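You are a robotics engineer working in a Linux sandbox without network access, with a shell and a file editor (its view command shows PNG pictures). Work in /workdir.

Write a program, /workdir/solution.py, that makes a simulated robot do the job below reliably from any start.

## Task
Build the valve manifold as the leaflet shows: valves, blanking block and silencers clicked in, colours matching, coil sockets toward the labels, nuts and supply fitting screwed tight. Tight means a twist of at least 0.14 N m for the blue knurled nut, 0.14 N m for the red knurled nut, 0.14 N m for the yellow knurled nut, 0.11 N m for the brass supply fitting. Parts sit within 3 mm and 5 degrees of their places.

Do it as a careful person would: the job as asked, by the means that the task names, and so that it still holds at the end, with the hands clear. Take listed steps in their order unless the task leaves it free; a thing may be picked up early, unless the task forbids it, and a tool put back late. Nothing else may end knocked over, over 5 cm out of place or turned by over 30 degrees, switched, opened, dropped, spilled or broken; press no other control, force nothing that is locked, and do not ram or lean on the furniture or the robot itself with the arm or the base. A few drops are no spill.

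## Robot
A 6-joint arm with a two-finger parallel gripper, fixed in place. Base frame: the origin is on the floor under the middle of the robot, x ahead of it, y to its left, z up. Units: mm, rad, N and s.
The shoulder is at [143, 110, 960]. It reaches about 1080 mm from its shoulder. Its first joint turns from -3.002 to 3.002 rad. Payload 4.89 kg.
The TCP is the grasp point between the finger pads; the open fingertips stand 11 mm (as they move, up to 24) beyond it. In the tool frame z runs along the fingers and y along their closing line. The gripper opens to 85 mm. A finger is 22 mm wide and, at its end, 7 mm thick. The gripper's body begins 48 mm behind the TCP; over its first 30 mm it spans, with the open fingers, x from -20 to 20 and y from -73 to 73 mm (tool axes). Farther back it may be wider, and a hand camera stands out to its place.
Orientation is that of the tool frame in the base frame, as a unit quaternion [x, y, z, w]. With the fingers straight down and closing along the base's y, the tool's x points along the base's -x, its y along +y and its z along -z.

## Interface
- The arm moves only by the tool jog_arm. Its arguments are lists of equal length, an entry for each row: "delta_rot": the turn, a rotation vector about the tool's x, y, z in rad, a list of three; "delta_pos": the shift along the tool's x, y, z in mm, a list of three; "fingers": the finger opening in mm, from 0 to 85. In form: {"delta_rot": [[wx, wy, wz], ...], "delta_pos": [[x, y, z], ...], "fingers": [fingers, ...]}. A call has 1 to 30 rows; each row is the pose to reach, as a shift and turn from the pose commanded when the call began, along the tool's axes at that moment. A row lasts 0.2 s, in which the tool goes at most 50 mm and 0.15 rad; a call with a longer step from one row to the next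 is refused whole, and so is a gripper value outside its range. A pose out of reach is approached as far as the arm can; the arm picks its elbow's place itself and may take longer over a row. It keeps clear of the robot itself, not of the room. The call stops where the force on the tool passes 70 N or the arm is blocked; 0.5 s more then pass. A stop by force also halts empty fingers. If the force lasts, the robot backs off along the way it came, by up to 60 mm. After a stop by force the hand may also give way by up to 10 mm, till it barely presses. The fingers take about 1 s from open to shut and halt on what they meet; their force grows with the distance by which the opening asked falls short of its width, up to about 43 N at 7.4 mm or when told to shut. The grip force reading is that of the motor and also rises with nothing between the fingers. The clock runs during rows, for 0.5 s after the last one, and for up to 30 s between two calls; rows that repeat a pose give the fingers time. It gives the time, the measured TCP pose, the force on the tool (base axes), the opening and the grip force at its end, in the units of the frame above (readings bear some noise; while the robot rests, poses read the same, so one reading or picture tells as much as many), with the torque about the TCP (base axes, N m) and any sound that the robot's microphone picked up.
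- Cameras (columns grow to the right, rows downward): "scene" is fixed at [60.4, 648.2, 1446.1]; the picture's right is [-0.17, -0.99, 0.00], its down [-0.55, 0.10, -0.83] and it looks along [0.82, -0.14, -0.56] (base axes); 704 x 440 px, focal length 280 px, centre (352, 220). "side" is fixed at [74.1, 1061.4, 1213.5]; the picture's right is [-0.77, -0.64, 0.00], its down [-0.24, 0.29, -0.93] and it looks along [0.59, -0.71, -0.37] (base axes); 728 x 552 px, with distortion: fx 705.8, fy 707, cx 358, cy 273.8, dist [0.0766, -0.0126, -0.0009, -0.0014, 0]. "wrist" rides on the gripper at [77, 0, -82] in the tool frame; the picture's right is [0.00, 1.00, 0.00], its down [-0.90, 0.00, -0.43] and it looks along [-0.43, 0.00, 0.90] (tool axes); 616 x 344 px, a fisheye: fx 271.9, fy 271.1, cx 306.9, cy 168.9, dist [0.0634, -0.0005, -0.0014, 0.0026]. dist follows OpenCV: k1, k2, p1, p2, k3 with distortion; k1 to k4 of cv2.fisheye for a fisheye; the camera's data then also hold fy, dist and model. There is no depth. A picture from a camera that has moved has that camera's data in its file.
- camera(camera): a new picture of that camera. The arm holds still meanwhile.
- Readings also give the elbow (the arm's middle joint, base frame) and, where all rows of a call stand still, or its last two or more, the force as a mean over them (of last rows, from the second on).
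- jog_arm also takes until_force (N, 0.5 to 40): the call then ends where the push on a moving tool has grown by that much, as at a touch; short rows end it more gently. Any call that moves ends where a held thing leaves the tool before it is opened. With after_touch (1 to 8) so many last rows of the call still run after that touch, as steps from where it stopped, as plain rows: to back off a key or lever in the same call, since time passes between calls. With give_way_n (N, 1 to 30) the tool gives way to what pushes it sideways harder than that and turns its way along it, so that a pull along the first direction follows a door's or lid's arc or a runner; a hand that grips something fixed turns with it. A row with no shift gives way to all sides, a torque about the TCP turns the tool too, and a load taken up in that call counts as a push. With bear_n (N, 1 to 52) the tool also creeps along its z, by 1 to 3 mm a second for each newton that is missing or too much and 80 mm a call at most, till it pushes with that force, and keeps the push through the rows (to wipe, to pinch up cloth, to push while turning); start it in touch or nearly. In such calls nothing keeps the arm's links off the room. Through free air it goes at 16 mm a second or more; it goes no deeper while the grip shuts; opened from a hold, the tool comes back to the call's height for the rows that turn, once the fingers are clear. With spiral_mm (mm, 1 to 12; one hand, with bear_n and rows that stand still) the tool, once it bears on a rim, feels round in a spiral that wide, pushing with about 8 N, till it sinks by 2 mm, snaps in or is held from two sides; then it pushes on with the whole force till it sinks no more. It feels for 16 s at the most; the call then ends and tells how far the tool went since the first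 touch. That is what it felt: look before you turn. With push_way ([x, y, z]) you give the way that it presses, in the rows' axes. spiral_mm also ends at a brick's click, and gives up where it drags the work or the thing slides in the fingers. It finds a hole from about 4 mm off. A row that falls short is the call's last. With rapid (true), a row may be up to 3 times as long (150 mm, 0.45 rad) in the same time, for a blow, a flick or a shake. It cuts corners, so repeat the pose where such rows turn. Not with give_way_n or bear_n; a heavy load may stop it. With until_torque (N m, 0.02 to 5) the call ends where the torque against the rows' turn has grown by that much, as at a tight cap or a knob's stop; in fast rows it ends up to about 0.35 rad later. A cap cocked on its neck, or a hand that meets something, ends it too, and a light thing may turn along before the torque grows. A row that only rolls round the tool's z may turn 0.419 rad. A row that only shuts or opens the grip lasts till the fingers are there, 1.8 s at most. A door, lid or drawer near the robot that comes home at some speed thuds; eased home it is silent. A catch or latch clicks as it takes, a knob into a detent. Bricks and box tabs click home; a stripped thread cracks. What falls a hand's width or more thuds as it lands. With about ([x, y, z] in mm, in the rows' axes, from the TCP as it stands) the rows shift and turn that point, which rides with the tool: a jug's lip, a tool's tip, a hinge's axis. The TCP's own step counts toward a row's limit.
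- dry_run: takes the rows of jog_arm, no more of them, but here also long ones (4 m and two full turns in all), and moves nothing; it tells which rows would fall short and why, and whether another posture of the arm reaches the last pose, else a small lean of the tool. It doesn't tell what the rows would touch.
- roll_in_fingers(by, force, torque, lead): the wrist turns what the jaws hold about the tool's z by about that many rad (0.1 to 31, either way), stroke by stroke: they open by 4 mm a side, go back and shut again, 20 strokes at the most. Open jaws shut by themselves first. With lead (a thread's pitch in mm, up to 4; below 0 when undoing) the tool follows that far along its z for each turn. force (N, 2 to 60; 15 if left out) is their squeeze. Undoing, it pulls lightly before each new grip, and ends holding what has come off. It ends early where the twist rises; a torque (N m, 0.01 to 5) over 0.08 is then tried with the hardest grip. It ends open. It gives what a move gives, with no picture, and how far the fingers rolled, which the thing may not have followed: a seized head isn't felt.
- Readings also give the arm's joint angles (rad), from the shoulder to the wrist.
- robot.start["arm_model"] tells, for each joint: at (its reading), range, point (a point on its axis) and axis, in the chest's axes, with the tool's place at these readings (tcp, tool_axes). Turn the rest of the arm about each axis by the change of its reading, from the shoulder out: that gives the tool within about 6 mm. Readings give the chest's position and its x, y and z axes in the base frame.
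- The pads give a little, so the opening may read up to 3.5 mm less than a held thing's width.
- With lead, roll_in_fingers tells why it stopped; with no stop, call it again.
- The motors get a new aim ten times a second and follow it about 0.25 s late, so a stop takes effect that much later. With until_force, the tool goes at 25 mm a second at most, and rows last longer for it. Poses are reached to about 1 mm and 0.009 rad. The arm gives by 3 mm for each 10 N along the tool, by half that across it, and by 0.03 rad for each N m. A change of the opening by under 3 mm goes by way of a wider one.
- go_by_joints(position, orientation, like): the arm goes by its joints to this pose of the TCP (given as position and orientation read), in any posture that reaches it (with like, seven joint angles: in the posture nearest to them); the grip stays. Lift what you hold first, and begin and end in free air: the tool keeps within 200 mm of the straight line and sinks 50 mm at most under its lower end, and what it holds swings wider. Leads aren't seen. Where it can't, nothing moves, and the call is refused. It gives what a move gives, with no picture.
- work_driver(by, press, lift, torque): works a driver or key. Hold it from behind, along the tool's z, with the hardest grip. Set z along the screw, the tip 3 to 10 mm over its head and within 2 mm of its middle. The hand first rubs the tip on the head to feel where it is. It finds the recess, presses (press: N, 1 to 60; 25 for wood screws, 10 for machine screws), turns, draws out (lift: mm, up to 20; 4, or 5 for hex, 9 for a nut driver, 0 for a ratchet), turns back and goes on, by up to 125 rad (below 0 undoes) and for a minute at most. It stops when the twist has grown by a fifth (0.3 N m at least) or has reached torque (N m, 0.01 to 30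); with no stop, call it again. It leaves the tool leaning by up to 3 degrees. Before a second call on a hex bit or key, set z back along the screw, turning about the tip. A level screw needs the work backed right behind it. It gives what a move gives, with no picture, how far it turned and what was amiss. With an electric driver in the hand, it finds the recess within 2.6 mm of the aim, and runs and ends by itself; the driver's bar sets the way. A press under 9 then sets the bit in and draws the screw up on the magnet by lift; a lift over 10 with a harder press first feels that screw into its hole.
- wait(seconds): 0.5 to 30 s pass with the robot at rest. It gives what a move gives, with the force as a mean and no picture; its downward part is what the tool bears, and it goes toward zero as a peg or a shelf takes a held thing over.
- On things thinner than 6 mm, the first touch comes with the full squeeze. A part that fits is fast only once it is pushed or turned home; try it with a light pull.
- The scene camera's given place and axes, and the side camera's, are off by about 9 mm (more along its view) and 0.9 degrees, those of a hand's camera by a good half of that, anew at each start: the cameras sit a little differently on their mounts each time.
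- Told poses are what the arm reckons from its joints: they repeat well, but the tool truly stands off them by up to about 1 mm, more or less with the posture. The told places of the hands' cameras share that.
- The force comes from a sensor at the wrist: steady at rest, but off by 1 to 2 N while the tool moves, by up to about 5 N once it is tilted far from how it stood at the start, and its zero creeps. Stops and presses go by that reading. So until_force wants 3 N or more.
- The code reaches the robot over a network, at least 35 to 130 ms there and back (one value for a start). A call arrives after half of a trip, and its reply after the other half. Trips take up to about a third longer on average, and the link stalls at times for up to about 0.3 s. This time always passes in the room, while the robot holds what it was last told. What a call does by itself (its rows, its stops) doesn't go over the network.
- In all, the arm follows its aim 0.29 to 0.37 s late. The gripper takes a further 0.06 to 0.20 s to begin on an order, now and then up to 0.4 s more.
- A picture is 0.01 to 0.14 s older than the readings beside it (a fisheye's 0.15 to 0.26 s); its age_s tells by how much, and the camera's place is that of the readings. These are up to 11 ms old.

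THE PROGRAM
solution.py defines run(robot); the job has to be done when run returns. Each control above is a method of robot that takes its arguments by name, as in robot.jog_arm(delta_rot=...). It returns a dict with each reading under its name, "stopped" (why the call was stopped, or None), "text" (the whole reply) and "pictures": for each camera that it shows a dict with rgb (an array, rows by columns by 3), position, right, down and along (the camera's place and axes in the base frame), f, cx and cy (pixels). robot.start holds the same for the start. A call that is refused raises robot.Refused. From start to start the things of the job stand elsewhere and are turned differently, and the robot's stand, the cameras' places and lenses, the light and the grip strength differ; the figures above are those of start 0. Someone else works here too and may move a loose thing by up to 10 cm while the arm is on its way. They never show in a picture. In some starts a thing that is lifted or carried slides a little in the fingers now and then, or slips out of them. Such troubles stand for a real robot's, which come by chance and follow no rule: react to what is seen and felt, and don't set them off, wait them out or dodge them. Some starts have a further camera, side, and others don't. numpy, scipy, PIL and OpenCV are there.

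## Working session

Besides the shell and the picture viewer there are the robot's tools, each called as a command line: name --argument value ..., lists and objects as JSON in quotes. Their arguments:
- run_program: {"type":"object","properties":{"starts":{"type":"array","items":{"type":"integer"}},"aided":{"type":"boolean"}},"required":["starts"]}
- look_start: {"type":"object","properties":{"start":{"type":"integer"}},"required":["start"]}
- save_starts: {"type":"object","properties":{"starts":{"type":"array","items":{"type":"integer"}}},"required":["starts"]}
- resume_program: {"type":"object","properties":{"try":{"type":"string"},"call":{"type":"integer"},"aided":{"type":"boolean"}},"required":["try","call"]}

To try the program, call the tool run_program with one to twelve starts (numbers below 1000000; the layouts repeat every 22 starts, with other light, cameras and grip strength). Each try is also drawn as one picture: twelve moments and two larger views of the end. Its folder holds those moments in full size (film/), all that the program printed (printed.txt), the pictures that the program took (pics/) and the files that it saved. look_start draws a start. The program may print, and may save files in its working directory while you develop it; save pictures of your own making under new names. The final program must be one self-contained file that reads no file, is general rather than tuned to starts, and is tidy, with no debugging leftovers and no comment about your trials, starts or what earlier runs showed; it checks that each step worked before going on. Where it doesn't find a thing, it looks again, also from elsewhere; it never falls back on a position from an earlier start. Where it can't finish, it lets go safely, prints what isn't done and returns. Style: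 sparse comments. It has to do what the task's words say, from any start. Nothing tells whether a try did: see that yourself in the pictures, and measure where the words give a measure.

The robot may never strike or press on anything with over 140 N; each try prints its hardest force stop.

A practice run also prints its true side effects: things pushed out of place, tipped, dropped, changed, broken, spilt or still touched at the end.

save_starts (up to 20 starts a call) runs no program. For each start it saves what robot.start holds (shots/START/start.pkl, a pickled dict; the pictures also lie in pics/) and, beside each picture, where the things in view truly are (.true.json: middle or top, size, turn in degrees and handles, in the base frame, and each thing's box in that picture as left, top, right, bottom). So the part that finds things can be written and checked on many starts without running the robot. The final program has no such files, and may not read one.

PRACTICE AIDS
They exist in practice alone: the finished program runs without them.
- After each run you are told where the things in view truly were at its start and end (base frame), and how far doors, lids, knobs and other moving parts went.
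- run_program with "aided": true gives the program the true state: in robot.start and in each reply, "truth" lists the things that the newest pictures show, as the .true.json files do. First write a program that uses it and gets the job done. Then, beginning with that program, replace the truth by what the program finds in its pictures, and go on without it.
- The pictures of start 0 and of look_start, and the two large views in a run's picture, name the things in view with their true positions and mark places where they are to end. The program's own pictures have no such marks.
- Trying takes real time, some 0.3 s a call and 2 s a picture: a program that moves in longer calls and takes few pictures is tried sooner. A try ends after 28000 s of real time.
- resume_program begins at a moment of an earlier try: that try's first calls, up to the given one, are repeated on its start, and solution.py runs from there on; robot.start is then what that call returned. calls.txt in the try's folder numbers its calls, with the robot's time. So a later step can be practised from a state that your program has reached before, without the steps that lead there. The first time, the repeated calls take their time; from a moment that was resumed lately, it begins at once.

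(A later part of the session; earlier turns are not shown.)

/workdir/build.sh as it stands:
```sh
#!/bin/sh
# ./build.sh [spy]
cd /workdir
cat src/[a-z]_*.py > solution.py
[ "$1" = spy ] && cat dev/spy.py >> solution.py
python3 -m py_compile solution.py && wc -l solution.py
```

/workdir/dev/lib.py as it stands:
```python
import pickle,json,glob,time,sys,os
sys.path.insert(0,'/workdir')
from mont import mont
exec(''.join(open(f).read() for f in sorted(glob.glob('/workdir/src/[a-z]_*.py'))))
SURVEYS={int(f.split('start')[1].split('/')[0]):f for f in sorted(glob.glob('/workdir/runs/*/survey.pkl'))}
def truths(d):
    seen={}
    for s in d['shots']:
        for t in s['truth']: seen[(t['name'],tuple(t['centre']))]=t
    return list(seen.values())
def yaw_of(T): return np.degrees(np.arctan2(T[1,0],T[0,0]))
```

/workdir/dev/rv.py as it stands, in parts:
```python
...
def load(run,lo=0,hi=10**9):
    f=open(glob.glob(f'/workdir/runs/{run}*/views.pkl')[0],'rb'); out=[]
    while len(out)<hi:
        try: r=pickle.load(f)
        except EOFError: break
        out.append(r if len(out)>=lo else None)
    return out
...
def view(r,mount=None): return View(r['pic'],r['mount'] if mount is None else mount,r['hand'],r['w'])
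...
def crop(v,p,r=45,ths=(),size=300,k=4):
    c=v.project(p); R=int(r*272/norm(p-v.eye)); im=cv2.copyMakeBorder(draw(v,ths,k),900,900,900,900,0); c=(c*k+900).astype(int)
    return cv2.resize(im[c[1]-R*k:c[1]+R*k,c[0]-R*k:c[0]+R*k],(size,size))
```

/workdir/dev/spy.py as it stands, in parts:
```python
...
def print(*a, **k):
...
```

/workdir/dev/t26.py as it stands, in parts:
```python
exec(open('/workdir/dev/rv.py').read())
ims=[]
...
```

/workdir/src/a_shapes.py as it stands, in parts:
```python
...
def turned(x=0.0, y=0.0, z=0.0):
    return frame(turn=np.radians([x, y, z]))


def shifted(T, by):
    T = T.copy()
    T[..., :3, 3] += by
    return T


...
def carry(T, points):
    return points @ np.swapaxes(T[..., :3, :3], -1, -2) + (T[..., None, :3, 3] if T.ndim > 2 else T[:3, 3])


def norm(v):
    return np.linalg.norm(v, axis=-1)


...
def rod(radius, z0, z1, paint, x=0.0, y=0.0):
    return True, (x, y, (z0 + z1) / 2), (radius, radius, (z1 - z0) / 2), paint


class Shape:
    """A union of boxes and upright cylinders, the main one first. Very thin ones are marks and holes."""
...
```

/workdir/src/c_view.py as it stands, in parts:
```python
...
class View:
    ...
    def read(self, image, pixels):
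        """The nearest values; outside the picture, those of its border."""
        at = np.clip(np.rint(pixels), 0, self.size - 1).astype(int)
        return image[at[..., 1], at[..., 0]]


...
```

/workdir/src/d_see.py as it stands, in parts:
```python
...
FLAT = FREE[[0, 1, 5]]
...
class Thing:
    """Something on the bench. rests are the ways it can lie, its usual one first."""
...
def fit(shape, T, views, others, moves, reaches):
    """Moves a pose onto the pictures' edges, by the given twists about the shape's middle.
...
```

```bash
cd /workdir && cat src/f_job.py
```

```text
# ---------------------------------------------------------------- the job

# Camera places in the manifold's frame and the ways it faces there.
SURVEY = [(-420, -20, 300, 0), (-190, -20, 300, 0), (-110, -10, 220, 20), (40, -20, 300, 0),
          (290, -20, 300, 0), (60, -90, 230, 90), (420, -20, 300, 180), (190, -20, 300, 180),
          (110, -30, 220, 160), (-40, -20, 300, 180), (-290, -20, 300, 180), (-60, -70, 230, 90)]
SECOND_SURVEY = [(x, y, 230, 90) for y, way in ((-230, 1), (10, -1)) for x in (-420, -210, 0, 210, 420)[::way]]
FINAL_SURVEY = [(-170, -70, 230, 50), (0, -100, 230, 90), (200, -50, 230, 140)]
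FOUND = 0.2
TORQUE = 0.2
LEAD = 1.25


class Builder:
    def __init__(self, robot):
        self.robot = robot
        self.arm = Arm(robot)
        self.scene = Scene(self.arm.kinematics)
        self.mount = np.zeros(6)
        self.held = None
        self.grip = None
        self.views = []

    # Moving and looking

    def look(self):
        return View(self.arm.picture(), self.mount, self.arm.pose, self.arm.width)

    def travel(self, B, opening=None):
        arm, A = self.arm, self.arm.pose
        if self.held:
            edge = carry(self.grip, self.held.shape.edge[::2])
            balls = new_balls = np.vstack([hand_balls(round(arm.width)), np.c_[edge, np.zeros(len(edge))]])
            opening, step = arm.opening, 24
        else:
            balls, new_balls, step = hand_balls(round(arm.width)), hand_balls(opening), 44
        corners = self.scene.route(A, B, balls, new_balls, self.held)
        up = line(A, corners[0], step / 2.2) + corners[:1]
        across = [T for a, b in zip(corners, corners[1:]) for T in arm.kinematics.arc(a, b, step)]
        across += corners[-1:] * max(1, int(abs(opening - arm.opening) / 12) - len(across))
        arm.follow(up + across + line(corners[-1], B, step / 2.2), [arm.opening] * len(up) + [opening])

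    def survey(self, stops):
        bench, views = self.scene.bench, []
        for *eye, heading in stops:
            T = turn_of(bench) @ turned(z=heading) @ HAND_DOWN
            T = shifted(T, carry(bench, np.array(eye)) - T[:3, :3] @ CAMERA_AT)
            try:
                self.travel(self.scene.raised(T, 0), 85)
                views.append(self.look())
            except Failed as trouble:
                print(f'A view was left out: {trouble}.')
        return views

    def get_bearings(self):
        """Finds the manifold, fits the camera's mount on it, and finds everything else on the bench."""
        arm, scene = self.arm, self.scene
        rough = find_manifold([View(picture) for picture in self.robot.start['pictures'].values()])
        for swing in np.radians([0, 40, -40, 80, -80]):
            if rough is None:
                T = shifted(frame(turn=swing * UP) @ shifted(HAND_DOWN, [520, 0, 0]), 1200 * UP)
                arm.move(scene.raised(arm.pose, 1200))
                arm.follow(arm.kinematics.arc(arm.pose, T, 44))
                rough = find_manifold([self.look()])
        if rough is None:
            raise Failed('the manifold was not found')
        scene.bench = rough
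        scene.fixtures = [Thing('not yet seen', Shape([box(1150, 300, 0, 290, MIXED, y=300)], 500), pose=rough)]
        views = self.survey(SURVEY)
        nearer = find_manifold(views)
        self.mount, scene.bench = calibrate(views, rough if nearer is None else nearer)
        for view in views:
            view.remount(self.mount)

        scene.fixtures = [Thing('bench', BENCH, pose=scene.bench), Thing('manifold', MANIFOLD, pose=scene.bench)]
        for thing in (Thing('cream tray', tray(190, 150, CREAM), [CREAM]),
                      Thing('black tray', tray(170, 210, SLATE), [SLATE])):
            self.locate(thing, views, scene.ground(10))
            scene.fixtures.append(thing)
        leaflet = find_leaflet(views, scene.things(), scene.bench)
        if leaflet is None:
            raise Failed('the leaflet was not found')
        scene.fixtures += [Thing('leaflet', LEAFLET, pose=leaflet),
                           Thing('its prop', LEAFLET_PROP, pose=leaflet @ turned(x=LEAFLET_LEAN)),
                           Thing('white block', Shape([box(160, 40, 0, 18, WHITE)], 6), [WHITE])]
        self.locate(scene.fixtures[-1], views, scene.ground(10))
        self.find_missing(views)

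    def locate(self, thing, views, points, closely=False):
        others = self.scene.things(thing)
        merit, T = find(thing, views, others, points)
        if isinstance(thing, Part) and len(views) > 1 and FOUND / 2 < merit < (1 if closely else 1.5 * FOUND):
            _, merit, T = tumbled(thing, T, sights(views, carry(T, thing.shape.middle), 4), others)
        thing.pose = T if merit > FOUND else None
        return merit > FOUND

    def find_missing(self, views, points=None):
        for part in sorted(self.scene.parts, key=lambda part: -part.shape.radius):
            if part.pose is None:
                self.locate(part, views, self.scene.ground(5) if points is None else points)

    def forget_moved(self, views, but=None):
        """Drops the poses of loose parts that these views should show and don't."""
        for part in self.scene.parts:
            if part.pose is not None and not part.placed and part is not but:
                near = [view for view in sights(views, part.middle, 4) if norm(view.eye - part.middle) < 400]
                if near and match(part, near, self.scene.things(part), part.middle, [turn_of(part.pose)],
                                  lattice(2, 3), 32)[1] < -0.15:
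                    part.pose = None

    def look_at(self, part, views):
        self.travel(self.scene.viewpoint(part.middle, views, part), 85)
        return views + [self.look()]

    def rise(self, part, views):
        return on_guide(part, views, self.scene.things(part), self.scene.bench @ part.seat)

    def inspect(self, part):
        """Finds out from near by how a part lies; looks all over the bench if it has gone."""
        scene, views, surveys = self.scene, [], [SURVEY, SECOND_SURVEY, SURVEY]
        seat = scene.bench @ part.seat
        for _ in range(8):
            while part.pose is None:
                if not surveys:
                    raise Missing(f'the {part.name} was not found')
                all_round = self.survey(surveys.pop(0))
                self.forget_moved(all_round)
                self.find_missing(all_round)
            place = part.middle
            views = self.views = self.look_at(part, views or self.look_at(part, []))
            if part.carried and norm(place[:2] - seat[:2, 3]) < 50 and (up := self.rise(part, views)) is not None:
                part.pose, part.placed = shifted(seat, up * UP), part.thread > 0
                return
            around = scene.ground(4, place, 150)
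            if not self.locate(part, views, around, closely=True):
                self.locate(part, views[-1:], around)
                views = []
            elif norm(part.middle - place) > 25:
                views = []
            elif abs(part.pose[2, :3]).max() > 0.9999 or len(views) > 2:
                self.forget_moved(views, part)
                self.find_missing(views, around)
                return
        raise Missing(f'the {part.name} could not be made out')

    # Handling

    def clear_of(self, part, T, opening):
        """The pose drawn back along the fingers till the hand is above the part."""
        top = max(carry(part.pose, part.shape.edge)[:, 2].max(), level(self.scene.things(), part.middle))
        return T @ frame(UP * max(top + 12 - lowest(T, hand_balls(opening)), 0) / T[2, 2])

    def take(self, part, plan):
        arm, others = self.arm, self.scene.things(part)
        self.travel(self.clear_of(part, part.pose @ plan.grasp, plan.opening), plan.opening)
        view = self.look()
        _, merit, T = judge(part, part.pose, [view], others)
        moved = norm(np.cross(carry(T, part.shape.middle) - part.middle, unit(view.eye - part.middle)))
        print('   hover %.2f %.1f' % (merit, moved))
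        if merit < FOUND / 2 or moved > 2:
            raise Failed(f'the {part.name} is not where it was')
        part.pose = judge(part, part.pose, self.views + [view], others)[2]
        T = part.pose @ plan.grasp
        above = self.clear_of(part, T, plan.opening)
        arm.align(above)
        if arm.feel(T, 4, 4) and norm(arm.pose[:3, 3] - T[:3, 3]) > 2:
            arm.move(above)
            raise Failed(f'the fingers met something on their way to the {part.name}')
        arm.grip(*np.arange(plan.width - SQUEEZE, plan.opening - 3, 3.5)[::-1])
        if abs(arm.width - plan.width) > SQUEEZE / 2:
            arm.grip(plan.opening)
            arm.move(above)
            raise Failed(f'the fingers missed the {part.name}')
        grip = inverse(plan.grasp)
        off = carry(inverse(arm.pose), part.middle) - carry(grip, part.shape.middle)
        self.held, self.grip, arm.holds = part, shifted(grip, off * [1, 0, 1]), arm.width
        part.carried = True

    def let_go(self, spare):
        arm, part = self.arm, self.held
        part.pose, opening = arm.pose @ self.grip, min(round(arm.width + spare), 85)
        self.held, arm.holds = None, 0
        arm.grip(*np.arange(arm.width + 0.5, opening - 3, 3.5), opening)

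    def draw_back(self, part):
        self.arm.move(self.clear_of(part, self.arm.pose, round(self.arm.width)), 12)

    def put_down(self, target):
        arm, part = self.arm, self.held
        T = target @ inverse(self.grip)
        self.travel(shifted(T, 14 * UP))
        if not arm.feel(shifted(T, 4 * UP), 4, 2):
            arm.feel(shifted(T, -8 * UP), 4, 0.7)
        self.let_go(14)
        self.draw_back(part)
        part.pose = target

    def move_aside(self, part, plan, depth=0):
        if plan.blockers:
            if depth > 1:
                raise Failed(f'the {part.name} is hemmed in')
            self.inspect(plan.blockers[0])
            return self.move_aside(plan.blockers[0], self.scene.plan_move(plan.blockers[0]), depth + 1)
        self.take(part, plan)
        self.put_down(plan.target)

    def insert(self, part, seat):
        """Pushes the held part on to its guide, as far as it goes without turning."""
        arm, scene = self.arm, self.scene
        self.travel(shifted(seat @ inverse(self.grip), UP * (part.entry + 14)))
        view = self.look()
        others = [Thing('held', part.shape, pose=arm.pose @ self.grip)] + [p for p in scene.parts if p.placed]
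        deck, share = fit(MANIFOLD_TOP, scene.bench, [view], others, FLAT, (3, 2))
        off = carry(deck, part.seat[:3, 3]) - seat[:3, 3]
        print('   deck', off.round(2), round(share, 2))
        T = shifted(seat @ inverse(self.grip), UP * part.thread + off * (share > 0.4 and norm(off) < 2))

        def short():
            return arm.pose[2, 3] - T[2, 3]

        def press(force):
            arm.feel(shifted(arm.pose, -UP * (max(short(), 0) + 6 + force / 2)), force, 1.3)
            print('   press', force, (arm.pose[:3, 3] - T[:3, 3]).round(1), arm.sounds.split(), bool(arm.reading['stopped']))

        arm.align(shifted(T, UP * (part.entry - part.thread + 4)))
        arm.sounds = ''
        press(5)
        if short() > 1.5 and 'snap' not in arm.sounds:
            arm.jog([arm.pose] * 3, bear_n=10, spiral_mm=3, push_way=(-arm.pose[2, :3]).tolist())
            print('   spiral', (arm.pose[:3, 3] - T[:3, 3]).round(1), arm.sounds.split(), arm.reading['stopped'], arm.reading['ft_force'])
            press(6)
        if not part.clicks and short() > (part.entry - part.thread) / 2 + 0.5:
            raise Failed(f'the {part.name} did not go in')
        if part.clicks and 'snap' not in arm.sounds:
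            press(16)
            if 'snap' not in arm.sounds and (not arm.feel(shifted(arm.pose, 7 * UP), 4, 0.6) or short() > 2):
                raise Failed(f'the {part.name} did not click in')

    def hover(self, point, opening):
        """Brings the upright hand to 10 mm above what stands at a point."""
        point = point * [1, 1, 0] + UP * (level(self.scene.things(), point) + 10 + fingertip(0))
        T = self.scene.overhead(point, self.arm.pose)
        self.travel(T, opening)
        self.arm.align(T)
        return T

    def tighten(self, part):
        """Screws down a part that rests on its thread. Tells whether it got tight."""
        arm, seat = self.arm, carry(self.scene.bench, part.seat[:3, 3])
        _, centre, half, _ = part.shape.bodies[0]
        grasp = seat + UP * (centre[2] - half[2] + 3.5 + fingertip(2 * half[0]))
        up = min(part.pose[2, 3] - seat[2], part.thread)
        self.hover(seat, 32)
        for _ in range(14):
            if arm.feel(self.scene.overhead(grasp + UP * max(up, 0), arm.pose), 5, 2):
                return False
            stopped = arm.call('roll_in_fingers', by=31, force=15, lead=LEAD, torque=TORQUE)
            up -= LEAD * arm.reading['fingers rolled'] / (2 * np.pi)
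            print('   roll', arm.reading['fingers rolled'], stopped, arm.pose[:3, 3].round(1), arm.reading.get('heard'))
            arm.grip(32)
            # A valve that jumps out of its catch is told as a thing that has come off.
            if stopped and 'come off' not in stopped:
                return 'torque asked for' in stopped
        return False

    def press_home(self, part):
        """Presses on a placed part's top, so that a catch under it takes again. Tells whether it is down."""
        arm = self.arm
        _, crown, _, _ = max(part.shape.bodies, key=lambda body: body[1][2] + body[2][2])
        T = self.hover(carry(part.pose, crown), 0)
        for _ in range(3):
            arm.sounds = ''
            arm.feel(shifted(T, -24 * UP), 12, 1.5)
            depth = T[2, 3] - arm.pose[2, 3]
            arm.move(T, 4)
            print('   home', part.name, round(10 - depth, 1), arm.sounds.split())
            if 'pop' not in arm.sounds:
                return abs(depth - 10) < 2
        return False

    def is_home(self, part, views):
        up = self.rise(part, views)
        return up is not None and up < 2.5

    def bring(self, part):
        """Puts a part on its guide, or else moves something so that this can be done next."""
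        self.inspect(part)
        if part.placed:
            return
        plan = self.scene.plan_fitting(part)
        if plan is None or plan.blockers:
            self.move_aside(part, plan or self.scene.plan_move(part))
        else:
            self.take(part, plan)
            self.insert(part, plan.target)
            self.let_go(10)
            part.placed = True
            self.draw_back(part)

    def finish(self, part):
        """Tightens a placed part if it has a thread, and checks that it is home."""
        fast = not part.thread or self.tighten(part)
        if part.thread:
            self.draw_back(part)
        part.pose = self.scene.bench @ part.seat
        if fast and 'pop' in self.arm.sounds:
            fast = self.press_home(part)
        views = [self.look()]
        while fast and not (home := self.is_home(part, views)) and len(views) < 3:
            views = self.look_at(part, views)
        part.placed = part.done = fast and home
        if not part.done:
            raise Failed(f'the {part.name} is not home')

    def recover(self):
        """Frees the hand after a step that failed."""
        arm, part = self.arm, self.held
        if part is None:
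            return
        part.pose = arm.pose @ self.grip
        if not arm.holds:
            self.held = None
            arm.call('wait', seconds=2)
            part.pose = shifted(part.pose, UP * (TABLE + 15 - part.middle[2]))
            return
        rest = max(part.rests, key=lambda rest: rest[2, :3] @ part.pose[2, :3])
        rest = posed(part.shape, rest, UP * height(part.shape, rest))
        target = self.scene.spot(part, rest, Plan(inverse(self.grip), round(arm.width), None, None, []))
        if target is None:
            raise Failed(f'no room to put the {part.name} down')
        self.put_down(target)

    def install(self, part):
        for _ in range(14):
            try:
                self.recover()
                if not part.placed:
                    self.bring(part)
                if part.placed:
                    self.finish(part)
                    return
            except Missing:
                raise
            except Failed as trouble:
                print(f'Trying again: {trouble}.')
        raise Failed(f'gave up on the {part.name}')

    def check_all(self):
        down = [not part.clicks or self.press_home(part) for part in self.scene.parts]
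        views = self.survey(FINAL_SURVEY)
        for part, is_down in zip(self.scene.parts, down):
            part.done = is_down and self.is_home(part, views)

    def withdraw(self):
        """Sets down what the hand still holds, and lifts it clear."""
        arm = self.arm
        with contextlib.suppress(Failed):
            self.recover()
        with contextlib.suppress(Failed):
            if self.held:
                arm.feel(shifted(arm.pose, UP * (TABLE - arm.pose[2, 3])), 4, 4)
                self.let_go(14)
        with contextlib.suppress(Failed):
            arm.move(shifted(arm.pose, UP * max(TABLE + 200 - arm.pose[2, 3], 0)))


def run(robot):
    builder = Builder(robot)
    try:
        builder.get_bearings()
        for part in builder.scene.parts:
            builder.install(part)
        builder.check_all()
    except Failed as trouble:
        print(f'Stopped: {trouble}.')
    builder.withdraw()
    undone = [part.name for part in builder.scene.parts if not part.done]
    print('Not done: ' + ', '.join(undone) + '.' if undone else 'The manifold is built.')
```

```bash
cd /workdir && cat dev/rv.py dev/spy.py resume.sh dev/ed.py; ls runs/027_start3 runs/027_start3/film; grep -n "blue nut" -n runs/027_start3/log.txt | head -40
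```

```text
# replay helpers for runs/*/views.pkl
exec(open('/workdir/dev/lib.py').read())
np.set_printoptions(legacy='1.25',suppress=True,precision=2,linewidth=200)
def load(run,lo=0,hi=10**9):
    f=open(glob.glob(f'/workdir/runs/{run}*/views.pkl')[0],'rb'); out=[]
    while len(out)<hi:
        try: r=pickle.load(f)
        except EOFError: break
        out.append(r if len(out)>=lo else None)
    return out
FIX={'bench':BENCH,'manifold':MANIFOLD,'cream tray':tray(190,150,CREAM),'black tray':tray(170,210,SLATE),'white block':Shape([box(160,40,0,18,WHITE)],6),'leaflet':LEAFLET,'its prop':LEAFLET_PROP}
_start=pickle.load(open('/workdir/shots/0/start.pkl','rb'))
def state(r):
    S=Scene(Kinematics(_start)); S.bench=r['bench']; P={p.name:p for p in S.parts}
    for n,T,done in r['things']:
        if n in P: P[n].pose,P[n].placed=T,done
        elif n in FIX: S.fixtures.append(Thing(n,FIX[n],pose=T))
    return S,P
def view(r,mount=None): return View(r['pic'],r['mount'] if mount is None else mount,r['hand'],r['w'])
def draw(v,ths,k=2):
    im=cv2.resize(v.rgb[...,::-1],None,fx=k,fy=k,interpolation=cv2.INTER_CUBIC)
    for t in ths:
        if t.pose is None or t.shape in (BENCH,LEAFLET_PROP): continue
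        p=carry(t.pose,t.shape.outline(carry(inverse(t.pose),v.eye))[0])
        for q in v.project(p): cv2.circle(im,tuple(np.clip(np.rint((q+.5)*k-.5),-9,9999).astype(int).tolist()),1 if k>2 else 0,(255,0,255),-1)
    return im
def crop(v,p,r=45,ths=(),size=300,k=4):
    c=v.project(p); R=int(r*272/norm(p-v.eye)); im=cv2.copyMakeBorder(draw(v,ths,k),900,900,900,900,0); c=(c*k+900).astype(int)
    return cv2.resize(im[c[1]-R*k:c[1]+R*k,c[0]-R*k:c[0]+R*k],(size,size))


# ---- development spy
import pickle as _pk, time as _tm
np.set_printoptions(legacy='1.25', suppress=True, precision=2)
_LOG = dict(views=[], truth=[])
_KEY = {'fitting': 'supply', 'valve': 'air valve', 'blanking': 'blanking', 'silencer': 'silencer', 'coil': 'solenoid', 'nut': 'knurled'}


def _true(part, at):
    w = part.name.split()
    key = 'solenoid' if w[0] == 'coil' else 'blanking' if w[0] == 'blanking' else _KEY[w[-1]]
    if key in ('air valve', 'knurled'):
        key = w[0] + ' ' + key
    c = [t for t in _LOG['truth'] if key in t['name']]
    if not c:
        return ''
    t = min(c, key=lambda t: norm(t['centre'] - at))
    return 'TRUE-est %s yaw %s tilt %s' % ((t['centre'] - at).round(1), t['yaw'], t['tilt'])


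def _look(self):
    r = self.robot.camera(camera='wrist')
    class R:
        def camera(s, camera): return r
    rob, self.arm.robot = self.arm.robot, R()
    v = _look0(self)
    self.arm.robot = rob
    _LOG['truth'] = r.get('truth') or []
    _LOG['views'].append(dict(pic=r['pictures']['wrist'], hand=v.hand, w=v.opening, truth=r.get('truth'), mount=self.mount, bench=self.scene.bench,
        things=[(t.name, t.pose, getattr(t, 'placed', None)) for t in self.scene.fixtures + self.scene.parts],
        time=self.arm.reading['time_s'], done=[p.done for p in self.scene.parts], offset=self.arm.offset, held=self.held and self.held.name, grip=self.grip, tag=_tag[-1]))
    with open('views.pkl', 'ab') as f:
        _pk.dump(_LOG['views'].pop(), f)
    _n[0] += 1
    if _n[0] > 170: raise SystemExit('too many views')
    if self.held:
        print('   held', _true(self.held, carry(self.arm.pose @ self.grip, (self.held.shape.low + self.held.shape.high) / 2)))
    return v


_tag, _n = [''], [0]
_look0, Builder.look = Builder.look, _look


def _wrap(cls, name, after):
    f = getattr(cls, name)
    def g(self, *a, **k):
        _tag.append(name); t = _tm.process_time()
        try:
            r = f(self, *a, **k)
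        finally:
            _tag.pop()
        after(self, a, r, _tm.process_time() - t)
        return r
    setattr(cls, name, g)


def _pose(p):
    return 'none' if p.pose is None else '%s yaw %.1f tilt %.1f %s' % (p.middle.round(1), np.degrees(np.arctan2(p.pose[1, 0], p.pose[0, 0])), angle(p.pose[:3, 2], UP), _true(p, carry(p.pose, (p.shape.low + p.shape.high) / 2)))


def _plan(name):
    return lambda s, a, r, t: print('  ', name, r and ('tilt %.0f' % tilt(a[0].pose @ r.grasp), r.grasp[:3, 3].round(), r.width, r.opening, r.target[:3, 3].round(), 'tilt %.0f' % tilt(r.target @ r.grasp), [b.name for b in r.blockers]), 'cpu %.1f' % t)


_wrap(Builder, 'inspect', lambda s, a, r, t: print('[v%d t%.0f] %s:' % (_n[0], s.arm.reading['time_s'], a[0].name), _pose(a[0]), 'cpu %.1f' % t))
_wrap(Builder, 'get_bearings', lambda s, a, r, t: print('missing', [p.name for p in s.scene.fixtures + s.scene.parts if p.pose is None], 'cpu %.1f' % t))
_wrap(Builder, 'take', lambda s, a, r, t: print('   took', _pose(a[0]), s.arm.width))
for _k in ('insert', 'put_down', 'survey', 'finish', 'check_all'):
    _wrap(Builder, _k, lambda *a: None)
_wrap(Scene, 'plan_fitting', _plan('fit'))
_wrap(Scene, 'plan_move', _plan('move'))

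_bad = [0]
_print = print


def print(*a, **k):
    t = ' '.join(str(x) for x in a).replace('array', '')
    with open('log.txt', 'a') as f: _print(t, file=f)
    if t.startswith(('Trying', 'Stopped', 'Not done', 'The manifold', 'A view')): _print('v%d' % _n[0], t)
    if t.startswith('Trying again') and ('not home' in t or 'not found' in t or 'no way' in t or 'no clear' in t or 'no place' in t):
        _bad[0] += 1
        if _bad[0] > 2: raise SystemExit('dev abort')


RESUME = None
if RESUME:
    def _restore(self):
        f = open('/workdir/runs/%s/views.pkl' % RESUME[0], 'rb')
        for _ in range(RESUME[1] + 1):
            r = _pk.load(f)
        fix = {'bench': BENCH, 'manifold': MANIFOLD, 'cream tray': tray(190, 150, CREAM), 'black tray': tray(170, 210, SLATE),
               'white block': Shape([box(160, 40, 0, 18, WHITE)], 6), 'leaflet': LEAFLET, 'its prop': LEAFLET_PROP}
        S = self.scene; P = {p.name: p for p in S.parts}
        self.mount, S.bench = r['mount'], r['bench']
        for n, T, placed in r['things']:
            if n in P: P[n].pose, P[n].placed, P[n].done = T, placed, placed
            else: S.fixtures.append(Thing(n, fix[n], pose=T))
        self.arm.picture()
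        if r['held']:
            self.held, self.grip, self.arm.holds, self.arm.opening = P[r['held']], r['grip'], self.arm.width, 0
    Builder.get_bearings = _restore
    _install = Builder.install
    Builder.install = lambda self, part: part.done or _install(self, part)
#!/bin/sh
# ./resume.sh RUNDIR VIEW : build with spy restoring the state of that view; prints the call number
cd /workdir; ./build.sh spy
sed -i "s/^RESUME = None/RESUME = ('$1', $2)/" solution.py
python3 - <<E
import pickle
f=open('runs/$1/views.pkl','rb')
for _ in range($2+1): r=pickle.load(f)
print(r['tag'],r['held'],r.get('time'),[l.strip() for l in open('runs/$1/calls.txt') if 'camera' in l and float(l.split()[1])>=r.get('time',0)][:1])
E
def edit(p, pairs):
    p='/workdir/'+p; s=open(p).read()
    for a,b in pairs:
        assert s.count(a)==1,(p,a,s.count(a))
        s=s.replace(a,b)
    open(p,'w').write(s)
def between(p, a, b, new):
    p='/workdir/'+p; s=open(p).read(); i=s.index(a); j=s.index(b,i)
    open(p,'w').write(s[:i]+new+s[j:])
runs/027_start3:
calls.txt
film
film.png
log.txt
pics
printed.txt
solution.py
views.pkl

runs/027_start3/film:
00_0s.png
01_43s.png
02_108s.png
03_310s.png
04_432s.png
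05_601s.png
06_901s.png
07_1287s.png
08_1961s.png
09_2463s.png
10_2997s.png
11_3438s.png
92:[v69 t694] blue nut: [ 774.5 -147.5  746. ] yaw 0.0 tilt 0.0 TRUE-est [ 0.5  0.5 -0. ] yaw -156.0 tilt 0 cpu 1.0
97:[v74 t733] blue nut: [ 774.1 -194.   746. ] yaw 0.0 tilt 0.0 TRUE-est [-0.1  1.  -0. ] yaw 134.0 tilt 180 cpu 2.0
118:Trying again: the blue nut is not home.
119:   guide blue nut 2 [-0.07  0.38  0.57]
120:[v79 t1684] blue nut: [707.  356.4 835.9] yaw -90.0 tilt 0.0 TRUE-est [-0.   0.6  0.1] yaw 30.0 tilt 180 cpu 0.4
135:Trying again: the blue nut is not home.
136:   guide blue nut 2 [0.91 0.36 0.51]
137:[v82 t2541] blue nut: [707.  356.4 836.9] yaw -90.0 tilt 0.0 TRUE-est [-0.   0.6 -0.9] yaw 155.0 tilt 180 cpu 0.4
152:Trying again: the blue nut is not home.
```

```bash
cd /workdir && sed -n 88,125p runs/027_start3/log.txt; export OMP_NUM_THREADS=1 OPENBLAS_NUM_THREADS=1; cat > dev/t30.py <<'E'
exec(open('/workdir/dev/rv.py').read())
R=load('027_start3',66,80)
ims=[]
for i in (67,68,69,70,71,72,73,74,75):
    r=R[i]; v=view(r)
    t=[t for t in r['truth'] if 'blue knurled' in t['name']]
    if not t: continue
    t=t[0]
    im=crop(v,np.array(t['centre']),r=22,size=320)
    cv2.putText(im,'%d tilt %s d%.0f'%(i,t['tilt'],norm(np.array(t['centre'])-v.eye)),(5,20),0,0.6,(255,255,255),2)
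    ims.append(im)
while len(ims)%3: ims.append(0*ims[0])
cv2.imwrite('v/a.png',np.vstack([np.hstack(ims[i:i+3]) for i in range(0,len(ims),3)]))
E
python3 dev/t30.py
```

```text
   held TRUE-est [-0.5  1.1  0.3] yaw -90.0 tilt 0
   deck [-0.22  0.47  0.  ] 0.81
   press 5 [ 0.1 -0.4  0.4] [] True
   guide coil for the yellow valve 1 [-1.23  0.64  0.64]
[v69 t694] blue nut: [ 774.5 -147.5  746. ] yaw 0.0 tilt 0.0 TRUE-est [ 0.5  0.5 -0. ] yaw -156.0 tilt 0 cpu 1.0
   fit ('tilt 0', ([-0.,  0., 27.]), 22.0, 36.0, ([707., 356., 830.]), 'tilt 0', []) cpu 1.2
   hover 0.42 0.6
   took [ 774.3 -147.6  746. ] yaw 0.0 tilt 0.0 TRUE-est [ 0.7  0.6 -0. ] yaw -156.0 tilt 0 21.6
Trying again: the part slipped out of the fingers.
[v74 t733] blue nut: [ 774.1 -194.   746. ] yaw 0.0 tilt 0.0 TRUE-est [-0.1  1.  -0. ] yaw 134.0 tilt 180 cpu 2.0
   fit ('tilt 0', ([-0.,  0., 27.]), 22.0, 36.0, ([707., 356., 830.]), 'tilt 0', []) cpu 1.0
   hover 0.32 0.3
   took [ 774.1 -194.2  746. ] yaw 0.0 tilt 0.0 TRUE-est [-0.1  1.2 -0. ] yaw 134.0 tilt 180 21.1
   held TRUE-est [-0.6  1.2  0.6] yaw 179.0 tilt 180
   deck [-0.37 -0.13  0.  ] 0.69
   press 5 [-0.2  0.  -6.9] [] False
   roll 18.326 None [707.4 356.6 857.6] None
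   roll 15.708 None [707.7 356.5 856.3] None
   roll 15.708 None [706.6 355.2 857.1] None
   roll 15.708 None [706.9 356.3 856.6] None
   roll 15.708 None [707.5 355.3 856.6] None
   roll 15.708 None [706.9 356.9 855.5] None
   roll 15.708 None [707.  355.6 856.4] None
   roll 15.708 None [707.5 355.8 856.8] None
   roll 15.708 None [706.7 355.8 857.5] None
   roll 15.708 None [707.1 355.8 857.7] None
   roll 15.708 None [707.5 355.8 857.7] None
   roll 15.708 None [706.6 355.8 857.2] None
   roll 15.708 None [707.5 356.2 857. ] None
   roll 15.708 None [707.4 356.3 857.5] None
Trying again: the blue nut is not home.
   guide blue nut 2 [-0.07  0.38  0.57]
[v79 t1684] blue nut: [707.  356.4 835.9] yaw -90.0 tilt 0.0 TRUE-est [-0.   0.6  0.1] yaw 30.0 tilt 180 cpu 0.4
   roll 16.581 None [706.8 356.4 856.6] None
   roll 15.708 None [707.9 355.9 856.6] None
   roll 0.0 it has come off its thread and is still held [707.  357.2 856.5] pop
   roll 18.85 None [706.8 356.4 856.7] snap
   roll 15.708 None [707.  356.  856.9] None
```

View /workdir/v/a.png

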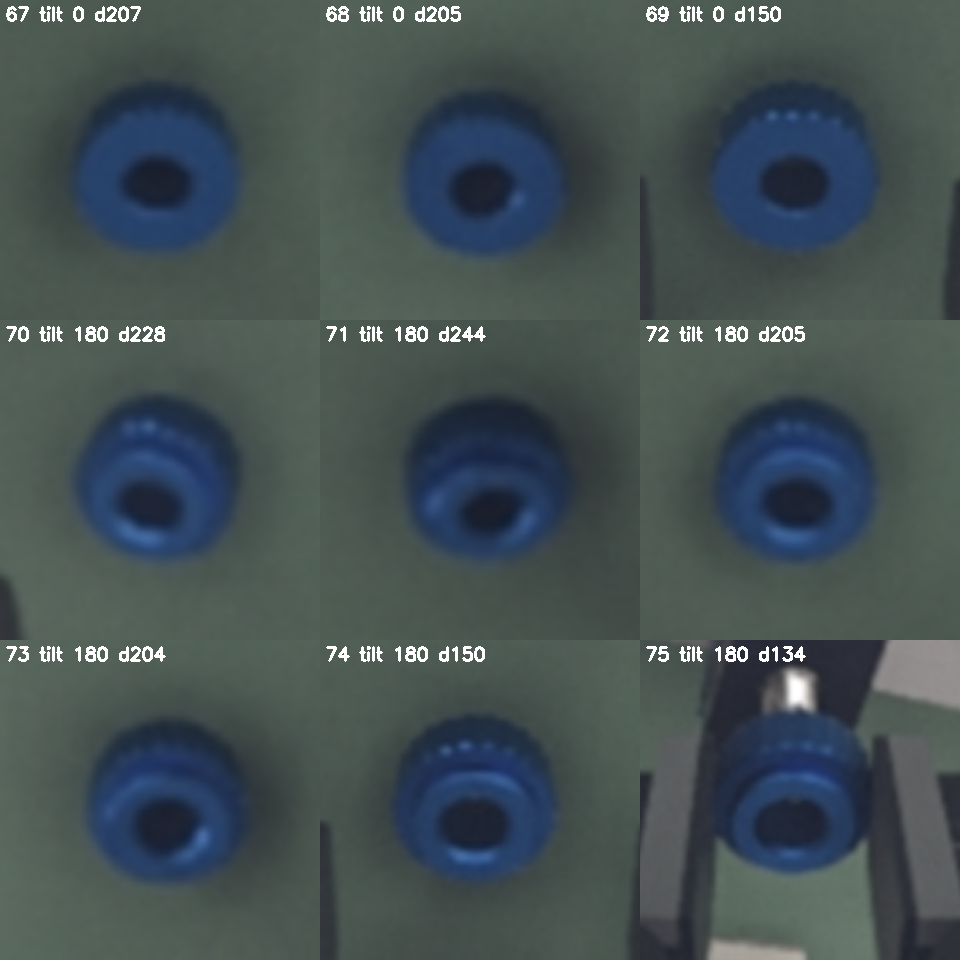

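```bash
cd /workdir && export OMP_NUM_THREADS=1 OPENBLAS_NUM_THREADS=1; cat > dev/t30.py <<'E'
exec(open('/workdir/dev/rv.py').read())
R=load('027_start3',66,84)
def nut2(r,h,paint=BLUE): return Shape([rod(11,h,12,paint),rod(r,0,h,paint),rod(4.3,-0.1,0,paint),rod(4.3,12,12.1,paint)],2)
ims=[]
for i in (69,71,74,75,77,78):
    r=R[i]; v=view(r)
    t=[t for t in r['truth'] if 'blue knurled' in t['name']]
    if not t: continue
    t=t[0]; print(i,t)
    S=nut2(8.5,4)
    T=shifted(turned(x=t['tilt']),np.array(t['centre'])-carry(turned(x=t['tilt']),np.array([0,0,6.])))
    T,share=fit(S,T,[v],[],FLAT[:2],(4,3,2))
    for ths in ([],[Thing('n',S,pose=T)]):
        im=crop(v,np.array(t['centre']),r=18,size=320,ths=ths,k=8)
        cv2.putText(im,'%d tilt %s d%.0f %.2f'%(i,t['tilt'],norm(np.array(t['centre'])-v.eye),share),(5,20),0,0.6,(255,255,255),2)
        ims.append(im)
while len(ims)%4: ims.append(0*ims[0])
cv2.imwrite('v/a.png',np.vstack([np.hstack(ims[i:i+4]) for i in range(0,len(ims),4)]))
E
python3 dev/t30.py
```

```text
69 {'name': 'blue knurled nut', 'centre': [775.0, -147.0, 746.0], 'size': [22.0, 22.0, 12.0], 'yaw': -156.0, 'tilt': 0, 'foot_top_z': [740.0, 752.0]}
71 {'name': 'blue knurled nut', 'centre': [774.0, -193.0, 746.0], 'size': [22.0, 22.0, 12.0], 'yaw': 134.0, 'tilt': 180, 'foot_top_z': [740.0, 752.0]}
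74 {'name': 'blue knurled nut', 'centre': [774.0, -193.0, 746.0], 'size': [22.0, 22.0, 12.0], 'yaw': 134.0, 'tilt': 180, 'foot_top_z': [740.0, 752.0]}
75 {'name': 'blue knurled nut', 'centre': [705.0, 357.0, 860.0], 'size': [22.0, 22.0, 12.0], 'yaw': 179.0, 'tilt': 180, 'foot_top_z': [854.0, 866.0]}
77 {'name': 'blue knurled nut', 'centre': [707.0, 357.0, 836.0], 'size': [22.0, 22.0, 12.0], 'yaw': 30.0, 'tilt': 180, 'foot_top_z': [830.0, 842.0]}
78 {'name': 'blue knurled nut', 'centre': [707.0, 357.0, 836.0], 'size': [22.0, 22.0, 12.0], 'yaw': 30.0, 'tilt': 180, 'foot_top_z': [830.0, 842.0]}
```

View /workdir/v/a.png

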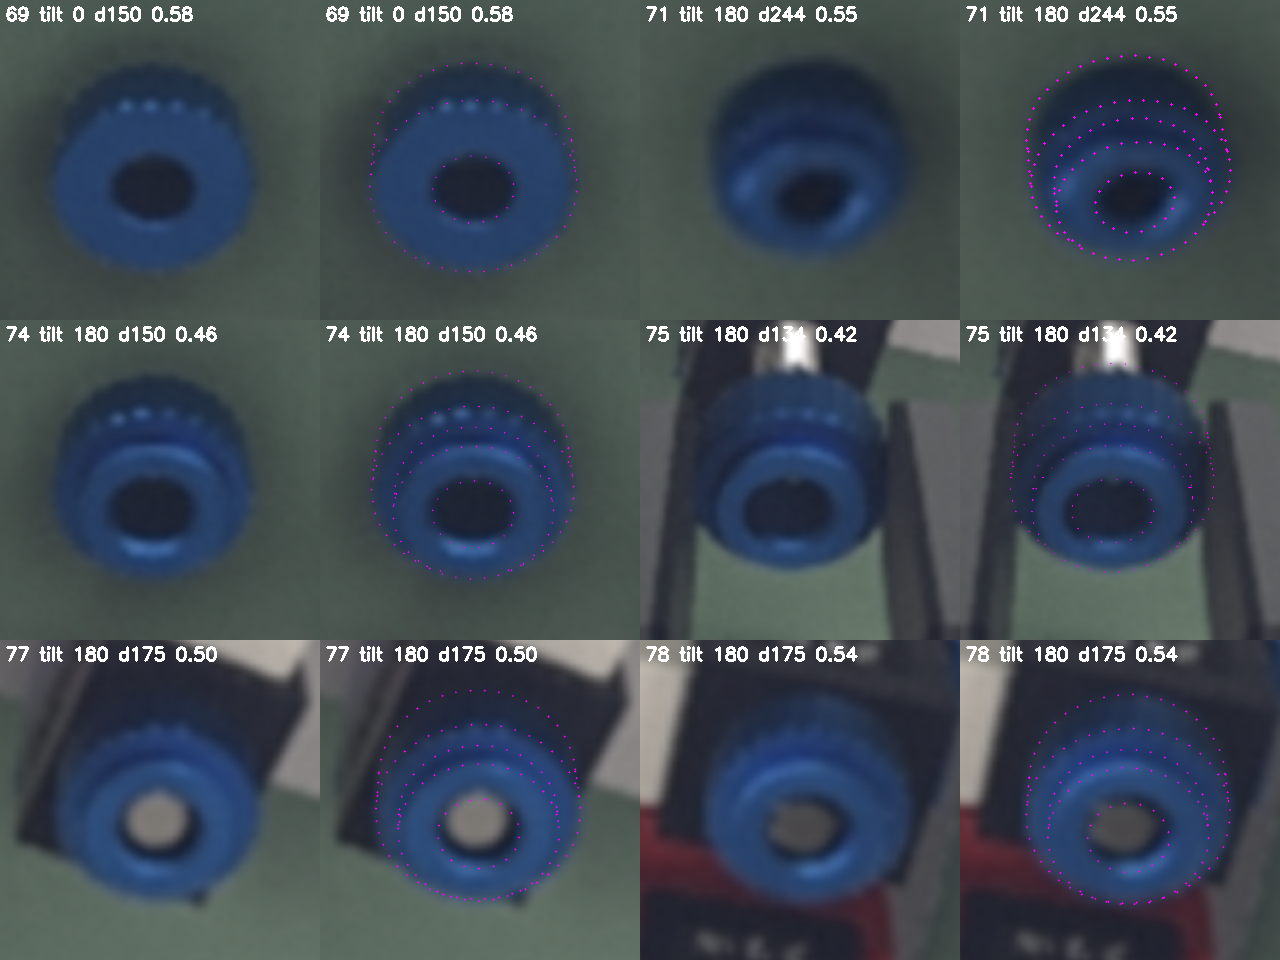

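```bash
cd /workdir && export OMP_NUM_THREADS=1 OPENBLAS_NUM_THREADS=1; cat > dev/t31.py <<'E'
exec(open('/workdir/dev/rv.py').read())
R=load('027_start3',66,84)
def nut2(r,h,paint=BLUE): return Shape([rod(11,h,12,paint),rod(r,0,h,paint),rod(4.3,-0.1,0,paint),rod(4.3,12,12.1,paint)],2)
V={i:view(R[i]) for i in range(66,80)}
for r in (7.5,8,8.5):
  for h in (3,3.5,4,4.5):
    S=nut2(r,h); out=[]
    for ids in ((67,68),(69,),(70,71),(72,73),(74,),(77,78)):
        t=[t for t in R[ids[0]]['truth'] if 'blue knurled' in t['name']][0]
        o=[]
        for tl in (0,180):
            T=shifted(turned(x=tl),np.array(t['centre'])-carry(turned(x=tl),np.array([0,0,6.])))
            T,share=fit(S,T,[V[i] for i in ids],[],FLAT[:2],(4,3,2)); o.append(share)
        out.append('%.2f/%.2f'%tuple(o))
    print(r,h,out)
import json
for n in range(22):
    fs=glob.glob(f'/workdir/shots/{n}/pics/*.true.json') or glob.glob(f'/workdir/shots/{n}/*.true.json')
    s={}
    for f in fs:
        d=json.load(open(f)); d=d if isinstance(d,list) else d.get('things',d)
        for t in d:
            if t.get('tilt') and 'leaflet' not in t['name']: s[t['name'][:14],tuple(t['centre'])]=t['tilt']
    print(n,len(fs),[(k[0],v) for k,v in s.items()])
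E
python3 dev/t31.py
```

```text
7.5 3 ['0.60/0.27', '0.52/0.35', '0.40/0.49', '0.42/0.46', '0.46/0.43', '0.37/0.49']
7.5 3.5 ['0.63/0.29', '0.55/0.38', '0.40/0.54', '0.41/0.50', '0.45/0.46', '0.39/0.52']
7.5 4 ['0.67/0.32', '0.58/0.37', '0.38/0.56', '0.39/0.52', '0.41/0.50', '0.41/0.53']
7.5 4.5 ['0.68/0.29', '0.63/0.36', '0.36/0.58', '0.38/0.53', '0.42/0.55', '0.43/0.49']
8 3 ['0.60/0.29', '0.52/0.35', '0.40/0.51', '0.42/0.49', '0.46/0.42', '0.37/0.48']
8 3.5 ['0.63/0.31', '0.55/0.38', '0.39/0.54', '0.41/0.52', '0.45/0.43', '0.39/0.50']
8 4 ['0.67/0.32', '0.58/0.38', '0.38/0.56', '0.39/0.54', '0.41/0.46', '0.41/0.51']
8 4.5 ['0.68/0.24', '0.63/0.37', '0.39/0.57', '0.38/0.55', '0.42/0.50', '0.43/0.50']
8.5 3 ['0.60/0.32', '0.52/0.37', '0.40/0.51', '0.42/0.53', '0.46/0.45', '0.37/0.47']
8.5 3.5 ['0.63/0.34', '0.55/0.40', '0.39/0.53', '0.41/0.55', '0.45/0.47', '0.39/0.51']
8.5 4 ['0.67/0.26', '0.58/0.38', '0.41/0.55', '0.39/0.56', '0.41/0.46', '0.41/0.52']
8.5 4.5 ['0.69/0.29', '0.65/0.37', '0.41/0.56', '0.36/0.55', '0.44/0.44', '0.42/0.49']
0 3 [('blue air valve', 6)]
1 3 []
2 3 [('brass supply f', 90)]
3 3 [('yellow air val', 6)]
4 3 []
5 3 []
6 3 [('black solenoid', 11), ('black solenoid', 20)]
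7 3 []
8 3 []
9 3 []
10 3 [('blue air valve', 90)]
11 3 [('red air valve', 90)]
12 3 []
13 3 [('black solenoid', 17), ('yellow air val', 16)]
14 3 []
15 3 [('bronze silence', 91)]
16 3 [('red air valve', 9)]
17 3 []
18 3 [('brass supply f', 90)]
19 3 [('red knurled nu', 47)]
20 3 []
21 3 []
```

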